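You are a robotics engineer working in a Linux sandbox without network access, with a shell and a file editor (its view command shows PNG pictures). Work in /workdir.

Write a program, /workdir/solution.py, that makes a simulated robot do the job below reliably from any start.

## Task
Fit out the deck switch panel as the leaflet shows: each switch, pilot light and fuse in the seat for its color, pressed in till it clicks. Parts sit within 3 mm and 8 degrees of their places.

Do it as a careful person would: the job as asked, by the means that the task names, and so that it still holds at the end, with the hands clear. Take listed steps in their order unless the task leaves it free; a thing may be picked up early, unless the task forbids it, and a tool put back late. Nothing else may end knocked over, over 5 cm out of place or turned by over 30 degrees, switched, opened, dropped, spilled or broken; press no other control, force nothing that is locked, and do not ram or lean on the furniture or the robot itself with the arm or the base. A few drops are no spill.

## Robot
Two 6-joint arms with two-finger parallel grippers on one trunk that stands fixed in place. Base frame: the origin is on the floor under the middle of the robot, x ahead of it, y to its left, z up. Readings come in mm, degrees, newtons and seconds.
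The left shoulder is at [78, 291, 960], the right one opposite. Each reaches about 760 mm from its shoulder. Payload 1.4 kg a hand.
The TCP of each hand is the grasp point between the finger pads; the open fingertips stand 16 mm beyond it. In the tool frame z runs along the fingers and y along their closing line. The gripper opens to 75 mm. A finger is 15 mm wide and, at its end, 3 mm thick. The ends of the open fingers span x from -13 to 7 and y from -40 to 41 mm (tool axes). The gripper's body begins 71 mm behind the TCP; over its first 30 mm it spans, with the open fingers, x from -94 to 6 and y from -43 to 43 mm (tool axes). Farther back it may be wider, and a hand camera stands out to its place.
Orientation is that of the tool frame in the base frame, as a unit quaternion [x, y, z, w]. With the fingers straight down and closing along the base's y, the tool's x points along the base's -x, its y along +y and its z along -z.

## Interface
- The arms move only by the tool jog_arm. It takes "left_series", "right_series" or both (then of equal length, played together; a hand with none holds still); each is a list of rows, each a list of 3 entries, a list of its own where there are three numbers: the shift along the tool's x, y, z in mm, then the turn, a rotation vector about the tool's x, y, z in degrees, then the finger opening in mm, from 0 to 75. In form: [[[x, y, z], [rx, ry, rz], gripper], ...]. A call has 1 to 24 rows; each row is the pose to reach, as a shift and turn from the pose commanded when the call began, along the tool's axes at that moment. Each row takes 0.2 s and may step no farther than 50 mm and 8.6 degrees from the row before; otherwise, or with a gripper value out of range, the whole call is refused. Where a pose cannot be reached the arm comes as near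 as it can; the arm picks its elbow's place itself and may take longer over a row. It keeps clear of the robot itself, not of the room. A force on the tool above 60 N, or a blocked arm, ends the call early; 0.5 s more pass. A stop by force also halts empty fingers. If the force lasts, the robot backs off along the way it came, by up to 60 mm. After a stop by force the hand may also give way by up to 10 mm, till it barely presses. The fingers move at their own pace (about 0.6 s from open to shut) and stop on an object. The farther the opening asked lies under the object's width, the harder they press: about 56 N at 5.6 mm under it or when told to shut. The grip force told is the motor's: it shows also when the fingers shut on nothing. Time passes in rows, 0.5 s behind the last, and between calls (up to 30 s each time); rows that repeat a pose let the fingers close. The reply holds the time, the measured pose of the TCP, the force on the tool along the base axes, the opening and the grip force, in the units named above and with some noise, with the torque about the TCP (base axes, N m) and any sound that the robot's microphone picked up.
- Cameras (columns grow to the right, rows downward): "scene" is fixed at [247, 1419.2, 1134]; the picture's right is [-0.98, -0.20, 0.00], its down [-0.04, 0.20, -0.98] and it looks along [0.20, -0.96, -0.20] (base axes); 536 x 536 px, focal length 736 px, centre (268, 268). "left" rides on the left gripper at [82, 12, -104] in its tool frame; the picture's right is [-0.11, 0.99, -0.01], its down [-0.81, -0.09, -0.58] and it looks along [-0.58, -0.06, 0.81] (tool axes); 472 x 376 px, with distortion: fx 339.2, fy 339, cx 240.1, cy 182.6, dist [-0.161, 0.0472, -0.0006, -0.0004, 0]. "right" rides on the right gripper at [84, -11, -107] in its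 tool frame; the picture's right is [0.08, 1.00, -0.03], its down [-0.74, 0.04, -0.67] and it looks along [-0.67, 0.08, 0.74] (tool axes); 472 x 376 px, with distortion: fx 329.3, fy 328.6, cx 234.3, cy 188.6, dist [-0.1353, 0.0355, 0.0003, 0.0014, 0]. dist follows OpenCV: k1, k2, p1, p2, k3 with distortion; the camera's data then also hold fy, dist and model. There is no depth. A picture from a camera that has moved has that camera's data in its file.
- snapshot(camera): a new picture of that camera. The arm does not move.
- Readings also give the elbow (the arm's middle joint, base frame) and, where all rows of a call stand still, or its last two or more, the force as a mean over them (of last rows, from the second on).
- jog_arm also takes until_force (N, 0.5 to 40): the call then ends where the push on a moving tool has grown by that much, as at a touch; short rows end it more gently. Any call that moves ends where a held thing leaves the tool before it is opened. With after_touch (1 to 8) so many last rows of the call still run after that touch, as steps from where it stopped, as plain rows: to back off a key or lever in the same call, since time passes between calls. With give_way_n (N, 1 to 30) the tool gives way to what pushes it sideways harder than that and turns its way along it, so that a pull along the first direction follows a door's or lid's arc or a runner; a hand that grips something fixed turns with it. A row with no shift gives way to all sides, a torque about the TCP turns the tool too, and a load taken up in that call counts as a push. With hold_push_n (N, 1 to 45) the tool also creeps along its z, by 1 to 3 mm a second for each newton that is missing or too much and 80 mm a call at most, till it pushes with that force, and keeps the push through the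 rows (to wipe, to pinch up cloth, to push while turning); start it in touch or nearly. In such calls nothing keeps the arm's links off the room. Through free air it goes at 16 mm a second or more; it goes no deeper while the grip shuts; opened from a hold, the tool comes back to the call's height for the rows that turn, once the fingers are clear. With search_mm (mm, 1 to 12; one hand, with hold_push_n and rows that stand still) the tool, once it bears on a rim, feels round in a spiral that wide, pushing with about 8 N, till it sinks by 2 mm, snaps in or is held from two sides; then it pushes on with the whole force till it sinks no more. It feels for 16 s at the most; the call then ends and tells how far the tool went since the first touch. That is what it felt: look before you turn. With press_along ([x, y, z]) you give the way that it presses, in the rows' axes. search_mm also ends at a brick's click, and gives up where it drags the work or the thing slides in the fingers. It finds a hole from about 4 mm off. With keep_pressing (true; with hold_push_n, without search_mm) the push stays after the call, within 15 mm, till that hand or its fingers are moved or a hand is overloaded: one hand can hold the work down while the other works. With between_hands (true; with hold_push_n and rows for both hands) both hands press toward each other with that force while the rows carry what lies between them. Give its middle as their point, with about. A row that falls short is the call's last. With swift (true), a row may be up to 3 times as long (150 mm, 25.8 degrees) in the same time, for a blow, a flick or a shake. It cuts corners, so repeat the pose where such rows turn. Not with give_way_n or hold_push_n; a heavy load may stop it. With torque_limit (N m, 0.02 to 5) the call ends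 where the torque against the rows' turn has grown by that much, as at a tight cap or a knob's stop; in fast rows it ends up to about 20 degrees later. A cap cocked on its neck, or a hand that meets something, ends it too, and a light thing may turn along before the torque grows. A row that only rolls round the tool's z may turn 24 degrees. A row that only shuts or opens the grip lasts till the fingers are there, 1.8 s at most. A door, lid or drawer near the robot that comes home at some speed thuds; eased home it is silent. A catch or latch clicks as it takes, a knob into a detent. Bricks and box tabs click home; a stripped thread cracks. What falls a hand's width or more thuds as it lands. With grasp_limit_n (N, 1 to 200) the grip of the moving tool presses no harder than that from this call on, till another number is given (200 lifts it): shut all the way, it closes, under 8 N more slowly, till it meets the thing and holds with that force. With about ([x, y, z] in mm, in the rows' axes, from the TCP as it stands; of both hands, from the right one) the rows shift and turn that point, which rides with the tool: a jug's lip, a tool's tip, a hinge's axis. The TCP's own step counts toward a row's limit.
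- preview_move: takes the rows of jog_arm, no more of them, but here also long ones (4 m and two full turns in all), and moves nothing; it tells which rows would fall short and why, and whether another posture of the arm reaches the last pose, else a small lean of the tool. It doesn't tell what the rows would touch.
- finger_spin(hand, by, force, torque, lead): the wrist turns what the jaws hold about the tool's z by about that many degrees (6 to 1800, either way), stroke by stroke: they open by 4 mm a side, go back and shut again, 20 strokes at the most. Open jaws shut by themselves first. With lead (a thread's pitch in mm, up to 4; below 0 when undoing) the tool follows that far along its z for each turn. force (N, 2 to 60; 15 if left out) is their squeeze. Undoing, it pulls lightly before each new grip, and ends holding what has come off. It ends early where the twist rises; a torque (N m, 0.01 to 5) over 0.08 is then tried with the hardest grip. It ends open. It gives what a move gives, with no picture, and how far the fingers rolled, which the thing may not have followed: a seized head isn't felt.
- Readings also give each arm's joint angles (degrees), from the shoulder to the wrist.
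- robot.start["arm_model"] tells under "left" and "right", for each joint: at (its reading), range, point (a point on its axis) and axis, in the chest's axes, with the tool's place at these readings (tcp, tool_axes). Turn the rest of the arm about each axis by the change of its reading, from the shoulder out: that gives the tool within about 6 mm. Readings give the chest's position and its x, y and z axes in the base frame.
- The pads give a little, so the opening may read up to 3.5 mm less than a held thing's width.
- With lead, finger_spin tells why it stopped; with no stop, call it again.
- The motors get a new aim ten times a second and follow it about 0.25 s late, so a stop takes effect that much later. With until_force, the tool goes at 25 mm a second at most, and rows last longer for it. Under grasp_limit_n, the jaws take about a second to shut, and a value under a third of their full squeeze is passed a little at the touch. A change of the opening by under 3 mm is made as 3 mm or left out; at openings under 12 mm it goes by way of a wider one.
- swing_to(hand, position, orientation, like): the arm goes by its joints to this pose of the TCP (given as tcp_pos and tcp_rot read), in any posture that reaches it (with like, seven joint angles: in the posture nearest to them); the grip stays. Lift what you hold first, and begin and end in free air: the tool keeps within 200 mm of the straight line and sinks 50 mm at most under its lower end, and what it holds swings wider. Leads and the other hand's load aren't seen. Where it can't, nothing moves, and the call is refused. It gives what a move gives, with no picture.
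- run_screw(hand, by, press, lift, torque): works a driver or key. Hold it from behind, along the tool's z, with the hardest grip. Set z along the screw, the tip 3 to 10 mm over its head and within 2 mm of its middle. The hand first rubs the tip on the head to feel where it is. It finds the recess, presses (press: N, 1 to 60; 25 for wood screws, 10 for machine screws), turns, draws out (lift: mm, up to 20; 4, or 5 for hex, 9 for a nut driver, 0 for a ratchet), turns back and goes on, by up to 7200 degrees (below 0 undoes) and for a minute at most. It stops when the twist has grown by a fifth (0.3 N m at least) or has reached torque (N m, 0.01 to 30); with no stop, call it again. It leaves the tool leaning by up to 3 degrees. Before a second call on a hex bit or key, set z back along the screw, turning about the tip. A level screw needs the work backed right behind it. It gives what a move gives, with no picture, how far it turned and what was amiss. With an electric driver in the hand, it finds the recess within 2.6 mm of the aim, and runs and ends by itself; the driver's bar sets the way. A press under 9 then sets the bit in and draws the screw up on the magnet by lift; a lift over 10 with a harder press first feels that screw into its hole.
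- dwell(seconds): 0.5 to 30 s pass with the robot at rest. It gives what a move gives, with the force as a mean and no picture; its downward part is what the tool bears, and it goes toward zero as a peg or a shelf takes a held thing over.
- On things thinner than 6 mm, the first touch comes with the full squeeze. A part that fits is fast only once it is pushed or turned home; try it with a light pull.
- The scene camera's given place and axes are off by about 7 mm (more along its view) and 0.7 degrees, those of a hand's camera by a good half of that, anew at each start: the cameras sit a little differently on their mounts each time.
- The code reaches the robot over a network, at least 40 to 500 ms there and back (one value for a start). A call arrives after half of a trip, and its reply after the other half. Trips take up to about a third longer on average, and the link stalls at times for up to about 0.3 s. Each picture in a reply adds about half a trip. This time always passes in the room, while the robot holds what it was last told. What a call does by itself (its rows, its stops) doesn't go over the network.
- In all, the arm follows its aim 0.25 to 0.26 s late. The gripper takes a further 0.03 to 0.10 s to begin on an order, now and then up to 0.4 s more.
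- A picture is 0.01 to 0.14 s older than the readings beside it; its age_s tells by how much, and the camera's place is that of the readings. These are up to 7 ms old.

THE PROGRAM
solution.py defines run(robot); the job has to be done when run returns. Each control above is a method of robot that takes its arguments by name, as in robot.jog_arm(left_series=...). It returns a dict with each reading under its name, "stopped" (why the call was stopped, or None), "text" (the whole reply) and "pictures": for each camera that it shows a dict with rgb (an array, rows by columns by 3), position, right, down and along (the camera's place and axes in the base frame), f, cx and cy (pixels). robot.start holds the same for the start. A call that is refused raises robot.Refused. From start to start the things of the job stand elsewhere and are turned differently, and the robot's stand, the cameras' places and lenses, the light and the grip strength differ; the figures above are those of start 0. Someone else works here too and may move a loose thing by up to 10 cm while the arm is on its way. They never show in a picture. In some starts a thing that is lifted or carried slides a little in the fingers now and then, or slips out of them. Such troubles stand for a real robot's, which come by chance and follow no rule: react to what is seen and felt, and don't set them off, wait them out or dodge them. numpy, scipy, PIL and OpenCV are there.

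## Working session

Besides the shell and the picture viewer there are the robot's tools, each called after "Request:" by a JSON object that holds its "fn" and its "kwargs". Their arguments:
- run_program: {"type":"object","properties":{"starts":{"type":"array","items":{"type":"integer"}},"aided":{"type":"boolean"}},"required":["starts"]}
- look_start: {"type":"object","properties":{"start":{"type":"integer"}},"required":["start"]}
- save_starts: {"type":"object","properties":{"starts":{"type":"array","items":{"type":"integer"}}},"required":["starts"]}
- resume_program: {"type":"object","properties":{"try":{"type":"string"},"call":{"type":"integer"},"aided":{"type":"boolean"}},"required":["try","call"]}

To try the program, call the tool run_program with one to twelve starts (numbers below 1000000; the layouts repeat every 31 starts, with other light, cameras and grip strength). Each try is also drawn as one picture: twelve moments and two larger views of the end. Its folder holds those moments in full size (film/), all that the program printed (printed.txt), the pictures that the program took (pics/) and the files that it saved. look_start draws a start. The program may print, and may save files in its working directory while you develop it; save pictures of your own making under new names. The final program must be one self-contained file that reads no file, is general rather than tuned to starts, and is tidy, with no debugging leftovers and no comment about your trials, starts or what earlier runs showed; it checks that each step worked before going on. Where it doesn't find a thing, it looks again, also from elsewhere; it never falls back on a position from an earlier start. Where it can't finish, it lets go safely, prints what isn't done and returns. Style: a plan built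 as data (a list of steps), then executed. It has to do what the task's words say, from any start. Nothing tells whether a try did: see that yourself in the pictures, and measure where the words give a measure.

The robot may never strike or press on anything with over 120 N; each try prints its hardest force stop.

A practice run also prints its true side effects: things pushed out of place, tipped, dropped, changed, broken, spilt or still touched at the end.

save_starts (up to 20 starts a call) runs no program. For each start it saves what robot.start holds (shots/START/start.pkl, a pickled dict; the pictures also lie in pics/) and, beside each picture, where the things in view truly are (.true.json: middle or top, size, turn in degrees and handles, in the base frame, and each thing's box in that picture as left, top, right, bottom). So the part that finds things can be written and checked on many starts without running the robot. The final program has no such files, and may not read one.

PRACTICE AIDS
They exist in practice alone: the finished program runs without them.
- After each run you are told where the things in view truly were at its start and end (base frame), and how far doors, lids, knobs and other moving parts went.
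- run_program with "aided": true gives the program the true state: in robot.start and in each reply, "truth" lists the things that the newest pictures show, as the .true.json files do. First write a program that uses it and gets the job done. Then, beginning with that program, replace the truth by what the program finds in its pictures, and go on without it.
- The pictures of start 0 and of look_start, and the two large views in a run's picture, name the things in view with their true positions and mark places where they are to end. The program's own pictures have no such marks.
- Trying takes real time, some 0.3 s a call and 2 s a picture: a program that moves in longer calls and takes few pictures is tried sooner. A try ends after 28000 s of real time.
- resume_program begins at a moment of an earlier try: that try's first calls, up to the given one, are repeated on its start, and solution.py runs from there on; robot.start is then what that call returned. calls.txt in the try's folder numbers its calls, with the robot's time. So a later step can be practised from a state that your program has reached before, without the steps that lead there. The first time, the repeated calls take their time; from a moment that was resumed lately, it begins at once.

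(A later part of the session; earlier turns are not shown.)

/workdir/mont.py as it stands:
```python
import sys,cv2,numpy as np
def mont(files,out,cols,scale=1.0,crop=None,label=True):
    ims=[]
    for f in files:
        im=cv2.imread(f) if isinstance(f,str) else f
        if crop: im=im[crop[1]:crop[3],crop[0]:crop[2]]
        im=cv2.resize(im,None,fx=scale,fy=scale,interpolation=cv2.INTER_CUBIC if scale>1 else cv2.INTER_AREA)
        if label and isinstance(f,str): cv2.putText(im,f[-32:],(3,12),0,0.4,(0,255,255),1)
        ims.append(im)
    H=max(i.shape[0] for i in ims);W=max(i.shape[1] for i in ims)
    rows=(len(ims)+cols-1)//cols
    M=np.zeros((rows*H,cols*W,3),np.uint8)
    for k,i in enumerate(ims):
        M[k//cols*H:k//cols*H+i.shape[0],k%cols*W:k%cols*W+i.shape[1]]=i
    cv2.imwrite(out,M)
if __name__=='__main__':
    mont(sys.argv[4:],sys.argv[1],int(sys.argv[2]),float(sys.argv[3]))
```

```bash
cd /workdir; python3 -c "
from mont import *
import cv2
c={0:(0,190,200,420),2:(0,140,220,360),3:(220,20,420,220),5:(20,60,230,200),7:(0,180,200,420),8:(0,140,210,450),9:(320,10,520,240),10:(240,10,440,220),11:(0,160,200,500)}
ims=[]
for s,b in c.items():
    im=cv2.imread(f'shots/{s}/pics/000_scene.png')[b[1]:b[3],b[0]:b[2]]
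    k=min(640/im.shape[1],640/im.shape[0])
    ims.append(cv2.resize(im,None,fx=k,fy=k,interpolation=cv2.INTER_CUBIC))
mont(ims,'v/a.png',3)
"
python3 - <<'E'
import json,pickle,numpy as np,glob
np.set_printoptions(precision=1,suppress=True,linewidth=200)
from scipy.spatial.transform import Rotation as R
for s in sorted(int(x.split('/')[1]) for x in glob.glob('shots/*')):
    d=pickle.load(open(f'shots/{s}/start.pkl','rb'))
    th=json.load(open(f'shots/{s}/pics/000_scene.true.json'))['things']
    o=f'{s} L{d["left_tcp_pos"]} R{d["right_tcp_pos"]}'
    for n in ['rocker switch','pilot light','fuse']:
        t=[x for x in th if x['name']==n]
        if not t: continue
        c=np.array([x['centre'] for x in t])
        o+=f'\n    {n} {len(t)} {c.min(0)} {c.max(0)} {t[0]["size"]} {t[0]["foot_top_z"]} yaw {[x["yaw"] for x in t]} tilt {max(x["tilt"] for x in t)}'
    o+=str(set(x['name'] for x in th)-{'rocker switch','pilot light','fuse'})
    if s<12 or s in (31,32,62): print(o)
E
```

```text
0 L[288.8, 165.4, 980.2] R[287.9, -423.6, 1001.6]
    rocker switch 6 [357. 328. 762.] [540. 538. 762.] [27.0, 40.0, 35.0] [744.0, 779.0] yaw [-120.0, 75.0, -101.0, -106.0, 86.0, -73.0] tilt 0
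    pilot light 5 [ 375. -318.  764.] [ 447. -149.  764.] [18.0, 18.0, 30.0] [749.0, 779.0] yaw [148.0, 132.0, -94.0, -66.0, -104.0] tilt 0
    fuse 5 [ 498. -294.  769.] [ 570. -125.  769.] [31.0, 10.0, 37.0] [750.0, 787.0] yaw [100.0, -76.0, -80.0, -80.0, 100.0] tilt 0set()
1 L[263.0, 76.2, 981.8] R[258.1, -472.0, 1006.1]
    rocker switch 6 [338. 202. 764.] [558. 461. 764.] [23.0, 35.0, 31.0] [748.0, 779.0] yaw [82.0, -93.0, 95.0, -51.0, -114.0, -108.0] tilt 0
    pilot light 5 [ 404. -321.  766.] [ 477. -174.  766.] [16.0, 16.0, 26.0] [753.0, 779.0] yaw [-133.0, -121.0, -21.0, 140.0, 34.0] tilt 0
    fuse 5 [ 535. -302.  770.] [ 597. -155.  770.] [27.0, 8.0, 32.0] [754.0, 786.0] yaw [-81.0, 99.0, 99.0, -81.0, -81.0] tilt 0set()
2 L[290.0, 164.7, 980.4] R[274.3, -452.2, 978.5]
    rocker switch 6 [340. 288. 762.] [553. 516. 762.] [24.0, 36.0, 32.0] [746.0, 778.0] yaw [-64.0, 132.0, 62.0, -106.0, -75.0, -116.0] tilt 0
    pilot light 5 [ 395. -295.  764.] [ 463. -150.  764.] [16.0, 16.0, 27.0] [750.0, 778.0] yaw [17.0, -10.0, -64.0, -97.0, -125.0] tilt 0
    fuse 5 [ 521. -277.  768.] [ 588. -133.  768.] [28.0, 9.0, 33.0] [752.0, 785.0] yaw [96.0, -84.0, 96.0, 96.0, -84.0] tilt 0set()
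3 L[311.1, 117.5, 978.2] R[313.5, -110.9, 978.1]
    rocker switch 6 [365. 248. 759.] [644. 467. 759.] [27.0, 40.0, 35.0] [741.0, 776.0] yaw [-89.0, 76.0, -135.0, 69.0, -99.0, -108.0] tilt 0
    pilot light 5 [ 352. -351.  761.] [ 421. -184.  761.] [18.0, 18.0, 30.0] [746.0, 776.0] yaw [148.0, 171.0, -83.0, 67.0, -139.0] tilt 0
    fuse 5 [ 489. -361.  766.] [ 569. -203.  766.] [31.0, 10.0, 37.0] [747.0, 784.0] yaw [82.0, 86.0, 81.0, 82.0, 82.0] tilt 0set()
4 L[311.7, 124.5, 979.5] R[251.6, -478.5, 1011.9]
    rocker switch 6 [412. 264. 760.] [669. 469. 760.] [27.0, 39.0, 35.0] [743.0, 778.0] yaw [76.0, -145.0, 66.0, 94.0, 74.0, -81.0] tilt 0
    pilot light 5 [ 374. -321.  763.] [ 502. -181.  763.] [18.0, 18.0, 30.0] [748.0, 778.0] yaw [-13.0, 10.0, 61.0, -114.0, 38.0] tilt 0
    fuse 5 [ 495. -387.  767.] [ 623. -248.  767.] [31.0, 10.0, 36.0] [749.0, 785.0] yaw [-115.0, 61.0, 65.0, -119.0, 65.0] tilt 0set()
5 L[311.0, 125.1, 978.5] R[250.2, -482.4, 977.4]
    rocker switch 5 [335. 151. 760.] [596. 468. 760.] [24.0, 35.0, 31.0] [744.0, 776.0] yaw [57.0, 80.0, -115.0, -68.0, -117.0] tilt 0
    pilot light 6 [ 387. -387.  762.] [ 504. -238.  762.] [16.0, 16.0, 27.0] [749.0, 775.0] yaw [-153.0, 177.0, 0.0, -34.0, -17.0, -22.0] tilt 0
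    fuse 5 [ 494. -325.  766.] [ 611. -176.  766.] [28.0, 9.0, 33.0] [750.0, 782.0] yaw [-60.0, 120.0, -60.0, 120.0, 120.0] tilt 0set()
6 L[256.6, 465.6, 997.2] R[267.6, -456.4, 1019.5]
    rocker switch 6 [349. 326. 755.] [526. 489. 755.] [24.0, 35.0, 32.0] [739.0, 770.0] yaw [75.0, -93.0, 88.0, -73.0, -94.0, -140.0] tilt 0
    pilot light 5 [ 407. -336.  757.] [ 469. -186.  757.] [16.0, 16.0, 27.0] [743.0, 770.0] yaw [1.0, 52.0, 180.0, -70.0, -167.0] tilt 0
    fuse 5 [ 519. -318.  761.] [ 582. -169.  761.] [28.0, 9.0, 33.0] [744.0, 777.0] yaw [100.0, 98.0, 98.0, 98.0, 98.0] tilt 0set()
7 L[319.4, 98.2, 975.2] R[303.7, -137.0, 974.7]
    rocker switch 6 [379. 231. 757.] [609. 407. 757.] [24.0, 36.0, 32.0] [741.0, 773.0] yaw [-147.0, 103.0, -116.0, -67.0, -61.0, 82.0] tilt 0
    pilot light 5 [ 356. -355.  759.] [ 410. -209.  759.] [17.0, 17.0, 27.0] [745.0, 772.0] yaw [-37.0, 71.0, 37.0, 167.0, -171.0] tilt 0
    fuse 5 [ 482. -354.  763.] [ 537. -207.  763.] [28.0, 9.0, 33.0] [746.0, 780.0] yaw [91.0, -89.0, -89.0, -89.0, 91.0] tilt 0set()
8 L[304.6, 134.5, 969.6] R[268.5, -458.0, 967.3]
    rocker switch 6 [336. 210. 751.] [528. 521. 751.] [24.0, 36.0, 32.0] [735.0, 767.0] yaw [62.0, -80.0, 127.0, -71.0, -77.0, -105.0] tilt 0
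    pilot light 5 [ 493. -316.  753.] [ 561. -162.  753.] [17.0, 17.0, 28.0] [739.0, 767.0] yaw [32.0, 81.0, -163.0, 68.0, 67.0] tilt 0
    fuse 5 [ 617. -278.  757.] [ 700. -135.  757.] [29.0, 9.0, 33.0] [740.0, 774.0] yaw [106.0, -82.0, 102.0, -78.0, -82.0] tilt 0set()
9 L[302.0, 137.7, 1007.1] R[266.8, -459.7, 966.0]
    rocker switch 6 [342. 309. 749.] [671. 487. 749.] [25.0, 37.0, 33.0] [732.0, 765.0] yaw [-57.0, -78.0, -125.0, 91.0, -54.0, 115.0] tilt 0
    pilot light 5 [ 396. -329.  751.] [ 452. -178.  751.] [17.0, 17.0, 28.0] [737.0, 765.0] yaw [73.0, 37.0, 76.0, 131.0, -63.0] tilt 0
    fuse 5 [ 527. -328.  755.] [ 582. -178.  755.] [29.0, 9.0, 34.0] [738.0, 772.0] yaw [90.0, -90.0, -90.0, 90.0, -93.0] tilt 0set()
10 L[278.5, 439.4, 1003.7] R[302.3, -137.1, 968.5]
    rocker switch 6 [410. 189. 750.] [632. 398. 750.] [24.0, 35.0, 31.0] [734.0, 766.0] yaw [-121.0, -72.0, -130.0, -115.0, -98.0, -100.0] tilt 0
    pilot light 5 [ 331. -357.  752.] [ 397. -207.  752.] [16.0, 16.0, 27.0] [739.0, 766.0] yaw [-65.0, 55.0, -176.0, 99.0, -175.0] tilt 0
    fuse 5 [ 453. -382.  756.] [ 532. -231.  756.] [28.0, 9.0, 33.0] [740.0, 773.0] yaw [-102.0, -101.0, 79.0, -101.0, 79.0] tilt 0set()
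11 L[315.8, 109.0, 969.4] R[255.4, -473.1, 966.9]
    rocker switch 6 [352. 261. 751.] [626. 460. 751.] [24.0, 36.0, 32.0] [735.0, 767.0] yaw [-108.0, -126.0, 73.0, -80.0, -50.0, 117.0] tilt 0
    pilot light 5 [ 455. -322.  753.] [ 574. -196.  753.] [16.0, 16.0, 27.0] [739.0, 766.0] yaw [-164.0, -12.0, 27.0, -111.0, 93.0] tilt 0
    fuse 5 [ 564. -259.  757.] [ 683. -133.  757.] [28.0, 9.0, 33.0] [740.0, 774.0] yaw [-60.0, 120.0, 116.0, -60.0, -60.0] tilt 0set()
31 L[282.4, 178.0, 1006.8] R[287.2, -423.1, 1007.8]
    rocker switch 6 [357. 328. 762.] [540. 538. 762.] [27.0, 40.0, 35.0] [744.0, 779.0] yaw [-120.0, 75.0, -101.0, -106.0, 86.0, -73.0] tilt 0
    pilot light 5 [ 375. -318.  764.] [ 447. -149.  764.] [18.0, 18.0, 30.0] [749.0, 779.0] yaw [148.0, 132.0, -94.0, -66.0, -104.0] tilt 0
    fuse 5 [ 498. -294.  769.] [ 570. -125.  769.] [31.0, 10.0, 37.0] [750.0, 787.0] yaw [100.0, -76.0, -80.0, -80.0, 100.0] tilt 0set()
32 L[302.5, 140.3, 981.7] R[258.7, -472.9, 981.5]
    rocker switch 6 [338. 202. 764.] [558. 461. 764.] [23.0, 35.0, 31.0] [748.0, 779.0] yaw [82.0, -93.0, 95.0, -51.0, -114.0, -108.0] tilt 0
    pilot light 5 [ 404. -321.  766.] [ 477. -174.  766.] [16.0, 16.0, 26.0] [753.0, 779.0] yaw [-133.0, -121.0, -21.0, 140.0, 34.0] tilt 0
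    fuse 5 [ 535. -302.  770.] [ 597. -155.  770.] [27.0, 8.0, 32.0] [754.0, 786.0] yaw [-81.0, 99.0, 99.0, -81.0, -81.0] tilt 0set()
62 L[321.3, 231.1, 1015.7] R[290.1, -425.1, 1019.9]
    rocker switch 6 [357. 328. 762.] [540. 538. 762.] [27.0, 40.0, 35.0] [744.0, 779.0] yaw [-120.0, 75.0, -101.0, -106.0, 86.0, -73.0] tilt 0
    pilot light 5 [ 375. -318.  764.] [ 447. -149.  764.] [18.0, 18.0, 30.0] [749.0, 779.0] yaw [148.0, 132.0, -94.0, -66.0, -104.0] tilt 0
    fuse 5 [ 498. -294.  769.] [ 570. -125.  769.] [31.0, 10.0, 37.0] [750.0, 787.0] yaw [100.0, -76.0, -80.0, -80.0, 100.0] tilt 0set()
```

View /workdir/v/a.png

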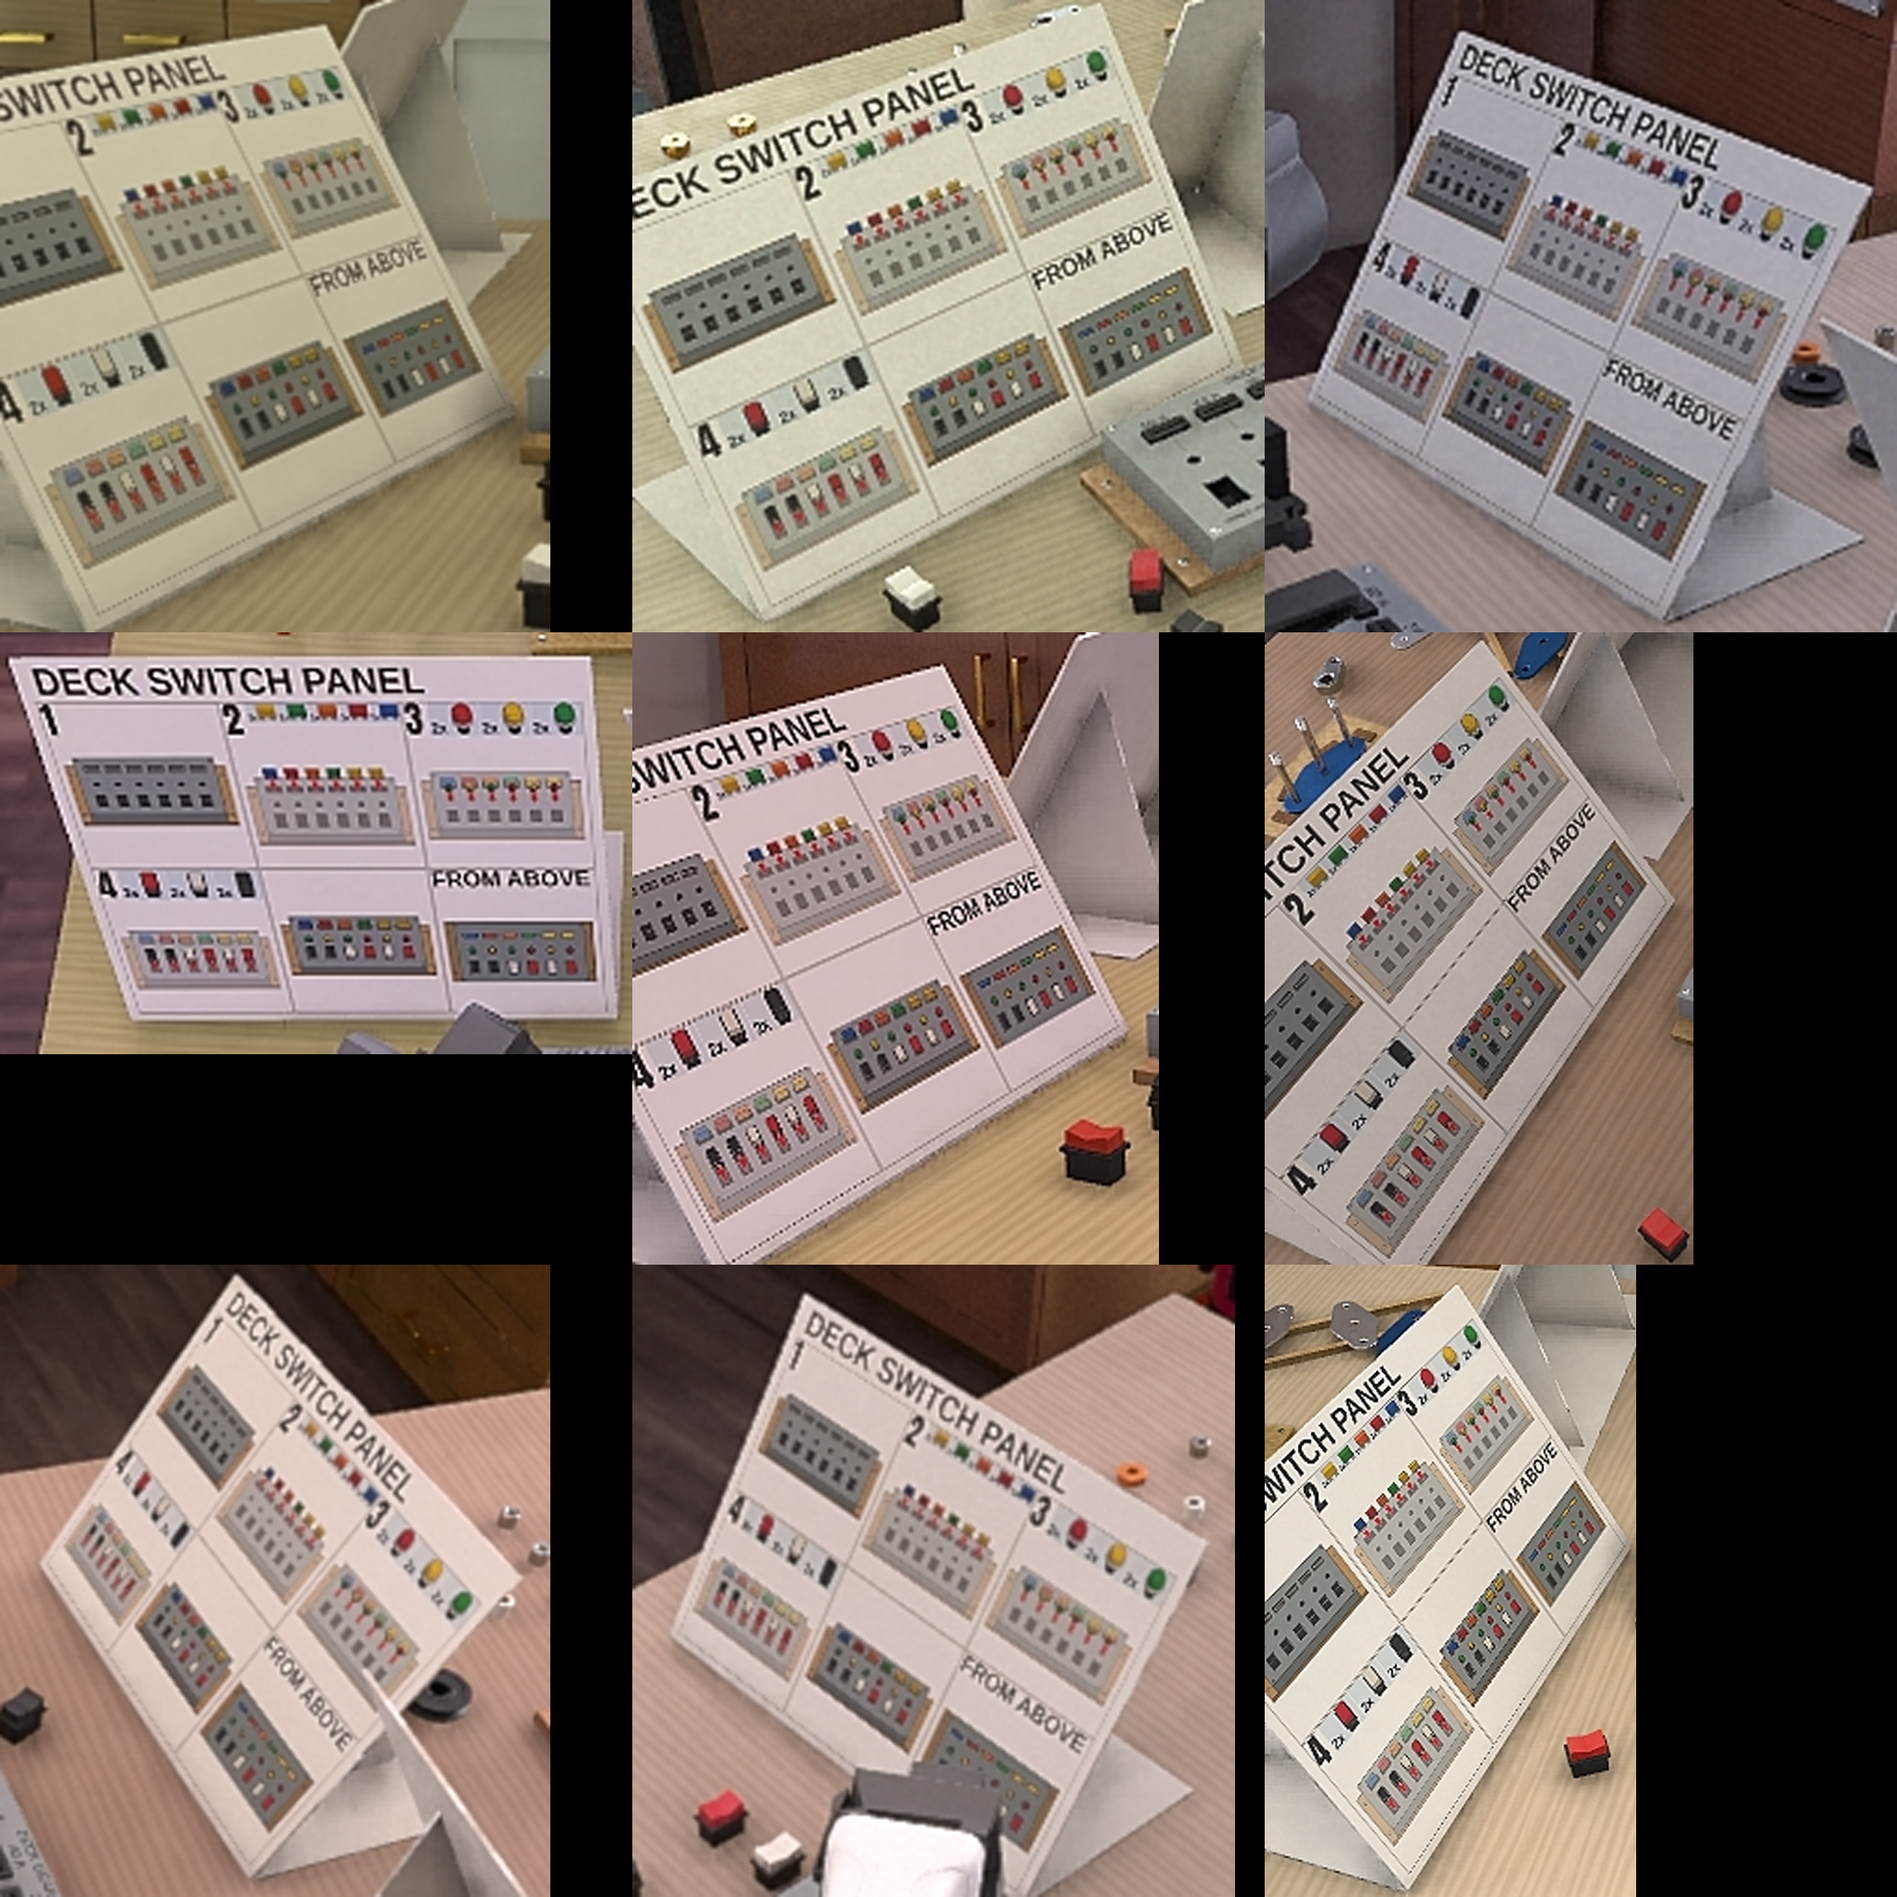

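Request:
{"fn": "look_start", "kwargs": {"start": 1}}

```text
t: 0.0
left_tcp_pos: [263.0, 76.2, 981.8]
left_tcp_rot: [0.004, 1.0, 0.001, 0.003]
left_contact_force: [0.0, 0.5, 0.0]
left_moment: [0.04, 0.02, -0.01]
left_gripper_width: 74.9
left_finger_force: 0.0
left_joint angles: [42.4, 13.2, 0.0, 89.4, 77.2, 90.3, 42.0]
left_elbow: [118.9, 245.9, 1217.0]
right_tcp_pos: [258.1, -472.0, 1006.1]
right_tcp_rot: [0.001, 1.0, -0.006, 0.001]
right_contact_force: [0.2, 0.8, -0.1]
right_moment: [0.04, -0.01, 0.0]
right_gripper_width: 74.9
right_finger_force: 0.0
right_joint angles: [-35.1, 5.2, 0.0, 93.2, 81.1, 90.5, -35.0]
right_elbow: [96.0, -325.0, 1222.9]
chest position: [-0.1, 0.0, 960.0]
chest axes: [[1.0, -0.0003, 0.0], [0.0003, 1.0, 0.0], [0.0, 0.0, 1.0]]
pictures: runs/003_start1/pics/000_scene.png, runs/003_start1/pics/000_right.png, runs/003_start1/pics/000_left.png
```

```bash
cd /workdir; python3 - <<'E'
import json,pickle,numpy as np,glob
np.set_printoptions(precision=1,suppress=True,linewidth=200)
from scipy.spatial.transform import Rotation as R
for s in sorted(int(x.split('/')[1]) for x in glob.glob('shots/*')):
    d=pickle.load(open(f'shots/{s}/start.pkl','rb'))
    o=f'{s:3d}'
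    for h in ['left','right']:
        p=d['pictures'][h]; Rm=R.from_quat(d[h+'_tcp_rot']).as_matrix()
        o+=f' {Rm.T@(p["position"]-d[h+"_tcp_pos"])} {(Rm.T@p["along"]*100).round()} f{p["f"]:.0f} {p["rgb"].shape[:2]} {d["arm_model"][h]["point"][0]}'
    if s<20:print(o,d['chest position'])
E
```

```text
  0 [  80.7   12.8 -102.6] [-58.  -5.  81.] f339 (376, 472) [60.0, 300.0, -40.9] [  82.9  -10.8 -106.3] [-67.   8.  74.] f329 (376, 472) [60.0, -300.0, -40.9] [-0.1, -0.1, 960.2]
  1 [  83.9   12.3 -103.7] [-58.  -1.  81.] f306 (376, 472) [60.0, 300.0, -40.9] [  77.1   -3.5 -102.6] [-56.   5.  83.] f338 (376, 472) [60.0, -300.0, -40.9] [-0.1, 0.0, 960.0]
  2 [  79.5    9.9 -104.4] [-60.  -5.  80.] f304 (376, 472) [60.0, 300.0, -40.9] [  83.7   -2.9 -103.9] [-59.   3.  81.] f328 (376, 472) [60.0, -300.0, -40.9] [0.0, 0.2, 960.0]
  3 [  76.8    8.4 -104.9] [-64.  -5.  77.] f284 (376, 472) [60.0, 300.0, -40.9] [  82.2   -4.  -104.5] [-66.   4.  75.] f328 (376, 472) [60.0, -300.0, -40.9] [-0.0, 0.1, 960.1]
  4 [  83.    13.2 -105. ] [-67.  -8.  74.] f346 (376, 472) [60.0, 300.0, -40.9] [  81.8   -3.6 -107.4] [-63.   1.  78.] f314 (376, 472) [60.0, -300.0, -40.9] [0.2, 0.0, 960.2]
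  5 [  80.3   15.  -105.8] [-57.  -5.  82.] f288 (376, 472) [60.0, 300.0, -40.9] [  85.4   -8.  -104.1] [-65.   1.  76.] f342 (376, 472) [60.0, -300.0, -40.9] [0.1, 0.0, 959.9]
  6 [  81.3    6.3 -103.2] [-60.   1.  80.] f320 (376, 472) [60.0, 300.0, -40.9] [  82.6   -9.  -102.4] [-60.   6.  80.] f309 (376, 472) [60.0, -300.0, -40.9] [0.0, -0.1, 959.9]
  7 [  77.9    8.  -105.4] [-61.  -4.  79.] f338 (376, 472) [60.0, 300.0, -40.9] [  80.1   -3.4 -104.1] [-56.   4.  83.] f300 (376, 472) [60.0, -300.0, -40.9] [0.1, 0.1, 959.9]
  8 [  81.8   14.1 -107.9] [-57.  -6.  82.] f301 (376, 472) [60.0, 300.0, -40.9] [  84.6   -7.7 -102.7] [-67.   8.  74.] f305 (376, 472) [60.0, -300.0, -40.9] [0.0, -0.0, 960.0]
  9 [  82.4   10.6 -104.2] [-56.  -0.  83.] f307 (376, 472) [60.0, 300.0, -40.9] [  81.    -5.6 -106.3] [-62.   6.  78.] f328 (376, 472) [60.0, -300.0, -40.9] [0.1, 0.0, 960.0]
 10 [  76.5    4.  -103.1] [-67. -12.  74.] f312 (376, 472) [60.0, 300.0, -40.9] [  84.7   -8.5 -107.6] [-55.   3.  83.] f326 (376, 472) [60.0, -300.0, -40.9] [0.0, 0.1, 960.1]
 11 [  79.3   13.  -106.5] [-67.  -0.  75.] f293 (376, 472) [60.0, 300.0, -40.9] [  82.3  -10.6 -103.3] [-61.   8.  79.] f298 (376, 472) [60.0, -300.0, -40.9] [-0.2, -0.0, 959.9]
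 12 [  86.4   14.9 -105.7] [-61. -12.  78.] f312 (376, 472) [60.0, 300.0, -40.9] [  87.2   -6.2 -107.9] [-55.   2.  84.] f334 (376, 472) [60.0, -300.0, -40.9] [-0.1, -0.0, 959.9]
 13 [  89.4    6.4 -108. ] [-55.  -7.  83.] f348 (376, 472) [60.0, 300.0, -40.9] [  85.2   -5.4 -104.1] [-65.   9.  75.] f326 (376, 472) [60.0, -300.0, -40.9] [-0.1, -0.1, 960.2]
 14 [  81.5   11.  -106. ] [-57.   1.  82.] f315 (376, 472) [60.0, 300.0, -40.9] [  81.2  -11.8 -103.2] [-63.   5.  78.] f324 (376, 472) [60.0, -300.0, -40.9] [-0.0, 0.1, 959.9]
 15 [  78.3    9.5 -105.9] [-61.  -5.  79.] f341 (376, 472) [60.0, 300.0, -40.9] [  74.6  -12.6 -102.3] [-62.   2.  78.] f350 (376, 472) [60.0, -300.0, -40.9] [-0.1, -0.1, 960.1]
 16 [  79.8   14.6 -108.2] [-61.  -3.  79.] f304 (376, 472) [60.0, 300.0, -40.9] [  84.9   -7.9 -104.8] [-67.   5.  74.] f313 (376, 472) [60.0, -300.0, -40.9] [0.0, -0.0, 960.1]
 17 [  77.7    7.2 -102.7] [-58. -10.  81.] f312 (376, 472) [60.0, 300.0, -40.9] [  83.4   -6.  -107.8] [-54.   8.  83.] f297 (376, 472) [60.0, -300.0, -40.9] [0.0, -0.0, 960.1]
 18 [  75.5   10.5 -103.4] [-61.  -2.  79.] f329 (376, 472) [60.0, 300.0, -40.9] [  86.4   -4.4 -105.8] [-64.   1.  77.] f338 (376, 472) [60.0, -300.0, -40.9] [0.0, -0.0, 960.1]
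 19 [  85.5    8.6 -108.5] [-60.  -6.  79.] f344 (376, 472) [60.0, 300.0, -40.9] [  86.5  -11.5 -107. ] [-55.   9.  83.] f328 (376, 472) [60.0, -300.0, -40.9] [-0.0, 0.1, 960.0]
```

```bash
cd /workdir; python3 mont.py v/a.png 3 1.3 runs/003_start1/pics/*.png;  python3 mont.py v/b.png 5 0.72 shots/{12..31}/pics/000_scene.png
```

```text
(no output)
```

View /workdir/v/a.png

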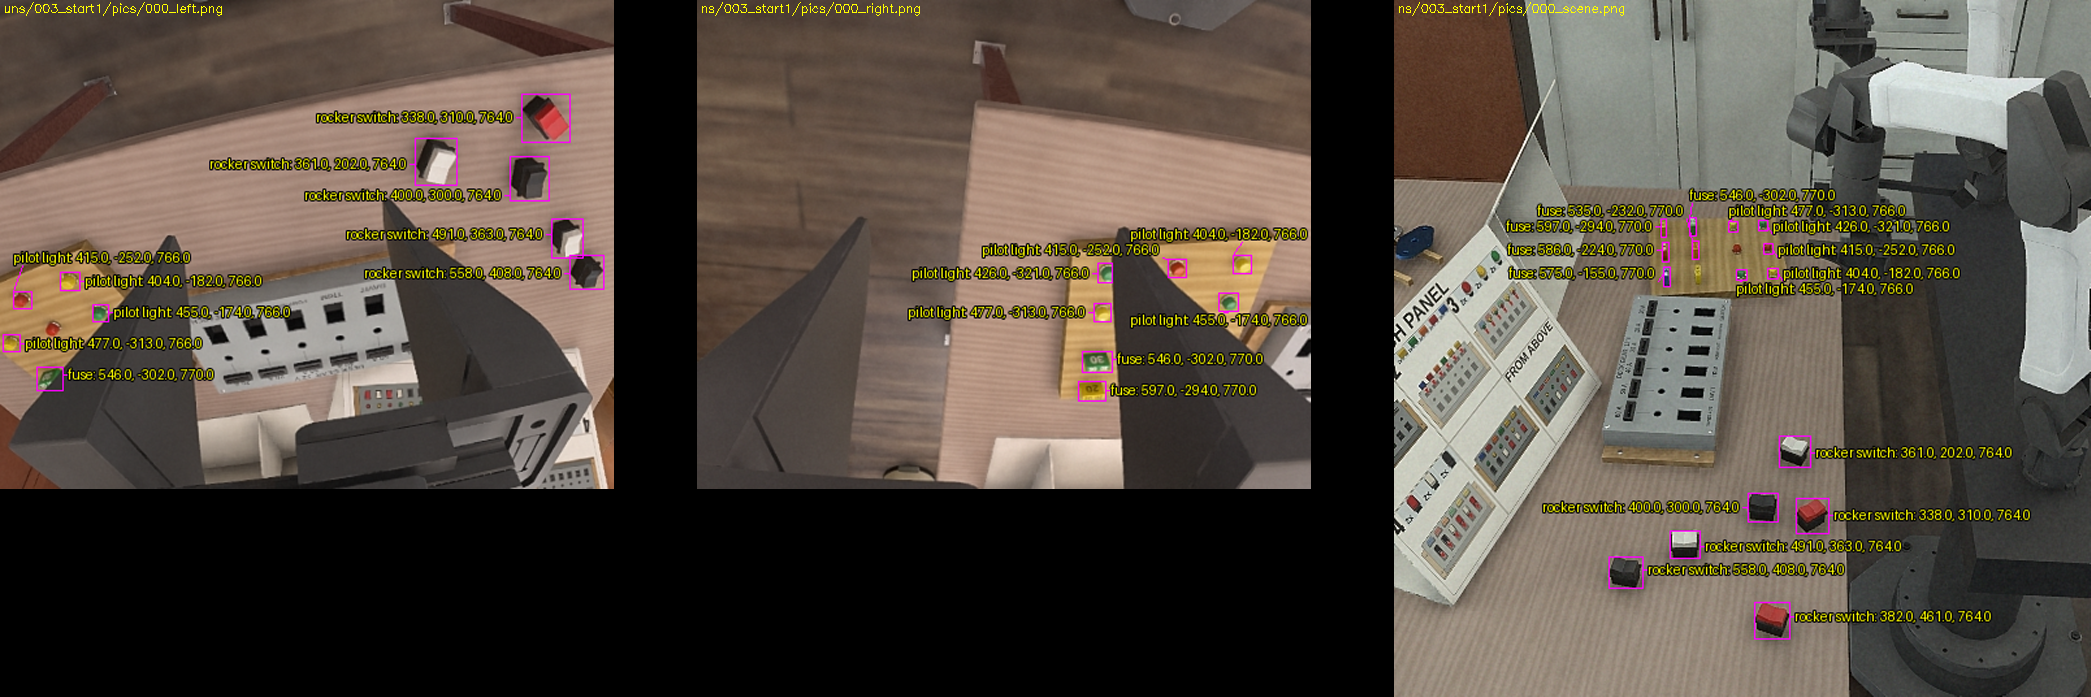

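View /workdir/v/b.png

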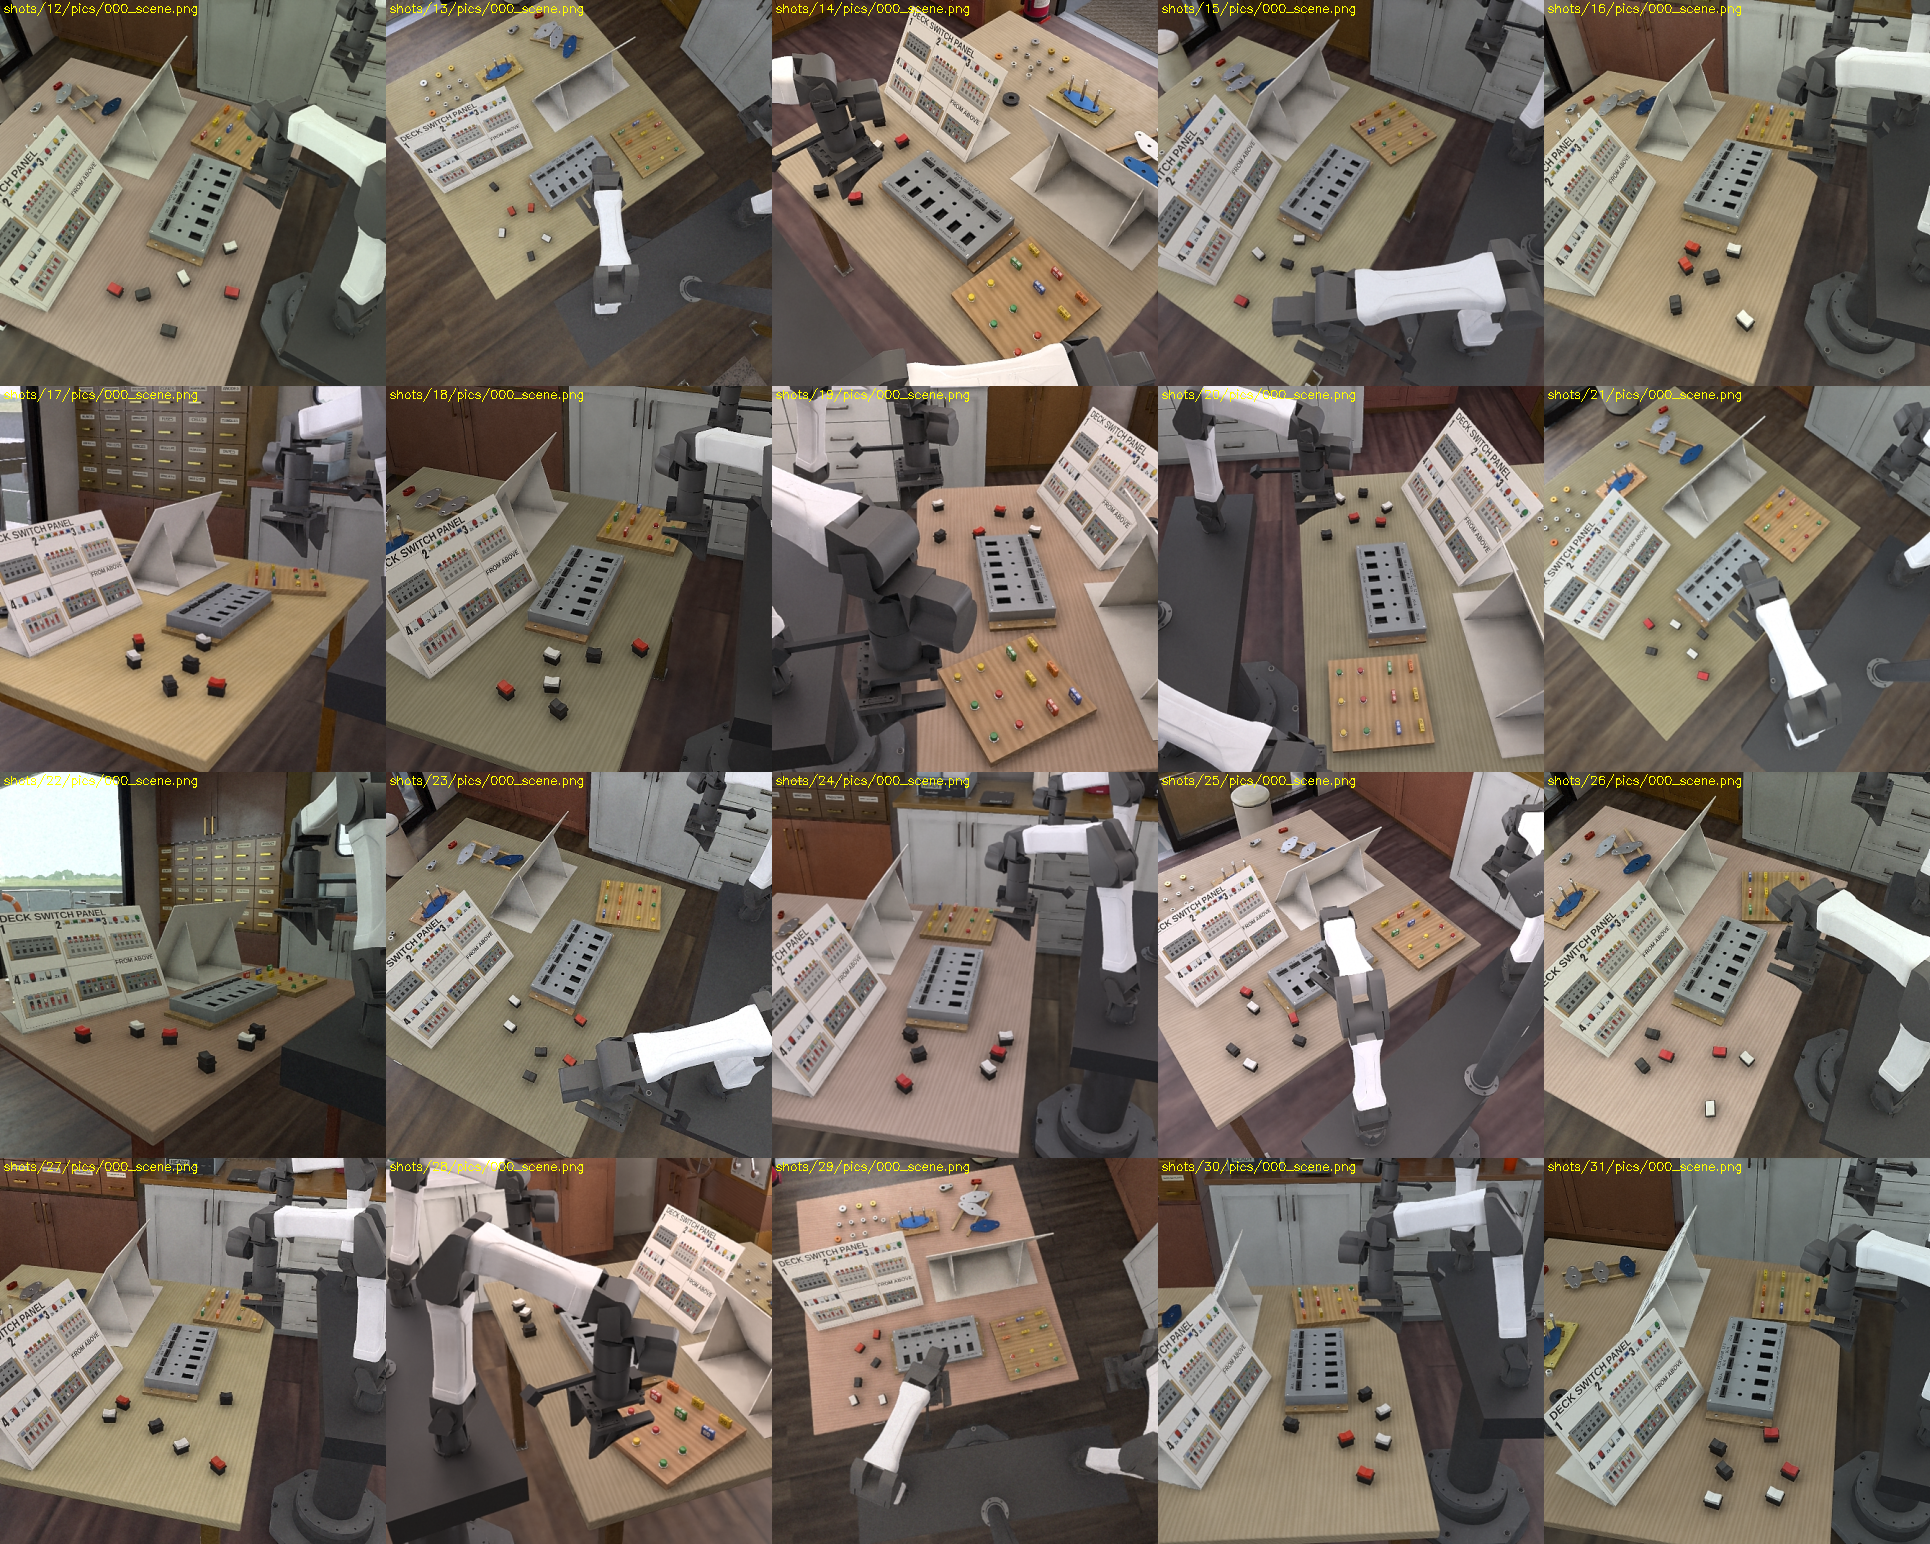

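```bash
cd /workdir; cat > xlib.py <<'E'
import numpy as np, pickle, time, os
from scipy.spatial.transform import Rotation as Rot
np.set_printoptions(precision=2,suppress=True,linewidth=200)
DOWN=np.diag([-1.,1,-1])
def Rz(a): return Rot.from_euler('z',a,degrees=True).as_matrix()
def Ry(a): return Rot.from_euler('y',a,degrees=True).as_matrix()
def Rx(a): return Rot.from_euler('x',a,degrees=True).as_matrix()
def ori(yaw,pitch=0,roll=0): return Rz(yaw)@Rx(roll)@Ry(-pitch)@DOWN
class X:
    def __init__(s,robot):
        s.r=robot; s.last=robot.start; s.log=[('start',{},robot.start)]; s.g={'left':75,'right':75}
    def call(s,name,**k):
        t=time.time()
        r=getattr(s.r,name)(**k)
        s.log.append((name,k,r))
        if 'left_tcp_pos' in r: s.last=r
        s.dt=time.time()-t
        return r
    def pose(s,h): return np.array(s.last[h+'_tcp_pos']),Rot.from_quat(s.last[h+'_tcp_rot']).as_matrix()
    def jog(s,h,dp,dR=None,g=None,step=30,hold=1,**k):
        p,R=s.pose(h)
        if g is not None: s.g[h]=g
        d=R.T@np.array(dp,float); w=np.zeros(3) if dR is None else R.T@Rot.from_matrix(dR).as_rotvec(degrees=True)
        n=int(min(24-hold,max(1,np.ceil(np.linalg.norm(d)/step),np.ceil(np.linalg.norm(w)/7))))
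        rows=[[list(d*i/n),list(w*i/n),s.g[h]] for i in list(range(1,n+1))+[n]*hold]
        return s.call('jog_arm',**{h+'_series':rows},**k)
    def go(s,h,P,Q,it=1,**k):
        for i in range(it):
            p,R=s.pose(h)
            r=s.jog(h,np.array(P)-p,Q@R.T,**k)
            p,R=s.pose(h)
            print(h,'go',np.array(P),'err',p-P,Rot.from_matrix(R@Q.T).as_rotvec(degrees=True),'F',r[h+'_contact_force'],'q',r[h+'_joint angles'],r['stopped'],list(r.get('pictures',{})),'%.1f'%s.dt)
        return r
    def snap(s,c):
        r=s.call('snapshot',camera=c); return r
    def save(s): pickle.dump(s.log,open('log.pkl','wb'))
E
cat > x1.py <<'E'
def run(robot):
    x=X(robot)
    print(os.getcwd(),os.listdir('.'),dir(robot))
    try:
        r=x.go('left',[380,100,930],ori(0,-15),2); print(r['text'])
        r=x.snap('left'); print(r['text'],r.keys(),x.dt)
        for P,o in [([450,100,900],ori(0,-25)),([480,130,850],ori(0,-15)),([480,120,830],ori(0,0)),([430,60,860],ori(-30,0)),([520,150,830],ori(0,15)),([500,150,850],ori(-90,0)),([500,150,850],ori(60,0)),([480,300,950],ori(0,20)),([520,280,900],ori(0,30)),([430,330,830],ori(0,0))]:
            x.go('left',P,o,2); x.snap('left')
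        x.go('left',[300,380,950],ori(0,0))
        for P,o in [([420,-240,920],ori(0,-20)),([480,-240,850],ori(0,-10)),([520,-240,830],ori(0,10)),([420,-240,820],ori(0,0)),([500,-240,840],ori(90,0)),([430,-50,900],ori(0,-15)),([460,-50,840],ori(0,0)),([460,-50,840],ori(60,0))]:
            x.go('right',P,o,2); x.snap('right')
        x.snap('scene')
        r=x.call('preview_move',right_series=[[[-300,200,0],[0,0,0],75]]); print(r)
    finally:
        x.save()
E
cat xlib.py x1.py > solution.py
```

```text
(no output)
```

Request:
{"fn": "run_program", "kwargs": {"starts": [1], "aided": true}}

```text
start 1: the program ran to its end; ended at 77 s after 60 calls; force stops 0; side effects: none; picture: runs/004_start1/film.png
truly, at the start (base frame, mm): rocker switch middle [558.0, 408.0, 764.0], turned 82.0 degrees; pilot light middle [426.0, -321.0, 766.0], turned -133.0 degrees; fuse middle [575.0, -155.0, 770.0], turned -81.0 degrees; rocker switch middle [400.0, 300.0, 764.0], turned -93.0 degrees; pilot light middle [477.0, -313.0, 766.0], turned -121.0 degrees; fuse middle [586.0, -224.0, 770.0], turned 99.0 degrees; rocker switch middle [491.0, 363.0, 764.0], turned 95.0 degrees; pilot light middle [455.0, -174.0, 766.0], turned -21.0 degrees; fuse middle [535.0, -232.0, 770.0], turned 99.0 degrees; rocker switch middle [338.0, 310.0, 764.0], turned -51.0 degrees; pilot light middle [415.0, -252.0, 766.0], turned 140.0 degrees; fuse middle [546.0, -302.0, 770.0], turned -81.0 degrees; rocker switch middle [361.0, 202.0, 764.0], turned -114.0 degrees; pilot light middle [404.0, -182.0, 766.0], turned 34.0 degrees; fuse middle [597.0, -294.0, 770.0], turned -81.0 degrees; rocker switch middle [382.0, 461.0, 764.0], turned -108.0 degrees
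truly, at the end (base frame, mm): rocker switch middle [558.0, 408.0, 764.0], turned 82.0 degrees; pilot light middle [426.0, -321.0, 766.0], turned -133.0 degrees; rocker switch middle [400.0, 300.0, 764.0], turned -93.0 degrees; pilot light middle [477.0, -313.0, 766.0], turned -121.0 degrees; fuse middle [586.0, -224.0, 770.0], turned 99.0 degrees; rocker switch middle [491.0, 363.0, 764.0], turned 95.0 degrees; rocker switch middle [338.0, 310.0, 764.0], turned -51.0 degrees; pilot light middle [415.0, -252.0, 766.0], turned 140.0 degrees; rocker switch middle [361.0, 202.0, 764.0], turned -114.0 degrees; pilot light middle [404.0, -182.0, 766.0], turned 34.0 degrees; rocker switch middle [382.0, 461.0, 764.0], turned -108.0 degrees; fuse middle [524.0, -163.0, 770.0], turned 99.0 degrees; parts block middle [500.0, -238.0, 757.0], turned -81.0 degrees; davit block leaflet middle [831.0, -193.0, 873.0], turned 90.0 degrees; switch panel leaflet middle [785.0, 242.0, 873.0], turned -106.0 degrees
ll short: row 1 (row 1: joint 4 at its end (1 is at the shoulder); short by 336.0 mm and 0.0 degrees; no clear posture reaches the last pose from here)', 'right hand would fall short': 'row 1 (row 1: joint 4 at its end (1 is at the shoulder); short by 336.0 mm and 0.0 degrees; no clear posture reaches the last pose from here)', 'truth': [{'name': 'rocker switch', 'centre': [558.0, 408.0, 764.0], 'size': [23.0, 35.0, 31.0], 'yaw': 82.0, 'tilt': 0, 'foot_top_z': [748.0, 779.0]}, {'name': 'pilot light', 'centre': [426.0, -321.0, 766.0], 'size': [16.0, 16.0, 26.0], 'yaw': -133.0, 'tilt': 0, 'foot_top_z': [753.0, 779.0]}, {'name': 'rocker switch', 'centre': [400.0, 300.0, 764.0], 'size': [23.0, 35.0, 31.0], 'yaw': -93.0, 'tilt': 0, 'foot_top_z': [748.0, 779.0]}, {'name': 'pilot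 light', 'centre': [477.0, -313.0, 766.0], 'size': [16.0, 16.0, 26.0], 'yaw': -121.0, 'tilt': 0, 'foot_top_z': [753.0, 779.0]}, {'name': 'fuse', 'centre': [586.0, -224.0, 770.0], 'size': [27.0, 8.0, 32.0], 'yaw': 99.0, 'tilt': 0, 'foot_top_z': [754.0, 786.0]}, {'name': 'rocker switch', 'centre': [491.0, 363.0, 764.0], 'size': [23.0, 35.0, 31.0], 'yaw': 95.0, 'tilt': 0, 'foot_top_z': [748.0, 779.0]}, {'name': 'rocker switch', 'centre': [338.0, 310.0, 764.0], 'size': [23.0, 35.0, 31.0], 'yaw': -51.0, 'tilt': 0, 'foot_top_z': [748.0, 779.0]}, {'name': 'pilot light', 'centre': [415.0, -252.0, 766.0], 'size': [16.0, 16.0, 26.0], 'yaw': 140.0, 'tilt': 0, 'foot_top_z': [753.0, 779.0]}, {'name': 'rocker switch', 'centre': [361.0, 202.0, 764.0], 'size': [23.0, 35.0, 31.0], 'yaw': -114.0, 'tilt': 0, 'foot_top_z': [748.0, 779.0]}, {'name': 'pilot light', 'centre': [404.0, -182.0, 766.0], 'size': [16.0, 16.0, 26.0], 'yaw': 34.0, 'tilt': 0, 'foot_top_z': [753.0, 779.0]}, {'name': 'rocker switch', 'centre': [382.0, 461.0, 764.0], 'size': [23.0, 35.0, 31.0], 'yaw': -108.0, 'tilt': 0, 'foot_top_z': [748.0, 779.0]}, {'name': 'fuse', 'centre': [524.0, -163.0, 770.0], 'size': [27.0, 8.0, 32.0], 'yaw': 99.0, 'tilt': 0, 'foot_top_z': [754.0, 786.0]}, {'name': 'parts block', 'centre': [500.0, -238.0, 757.0], 'size': [211.0, 225.0, 17.0], 'yaw': -81.0, 'tilt': 0, 'foot_top_z': [748.0, 766.0]}, {'name': 'davit block leaflet', 'centre': [831.0, -193.0, 873.0], 'size': [396.0, 182.0, 250.0], 'yaw': 90.0, 'tilt': 0, 'foot_top_z': [748.0, 999.0]}, {'name': 'switch panel leaflet', 'centre': [785.0, 242.0, 873.0], 'size': [396.0, 182.0, 250.0], 'yaw': -106.0, 'tilt': 0, 'foot_top_z': [748.0, 999.0]}], 'pictures': {}}
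```

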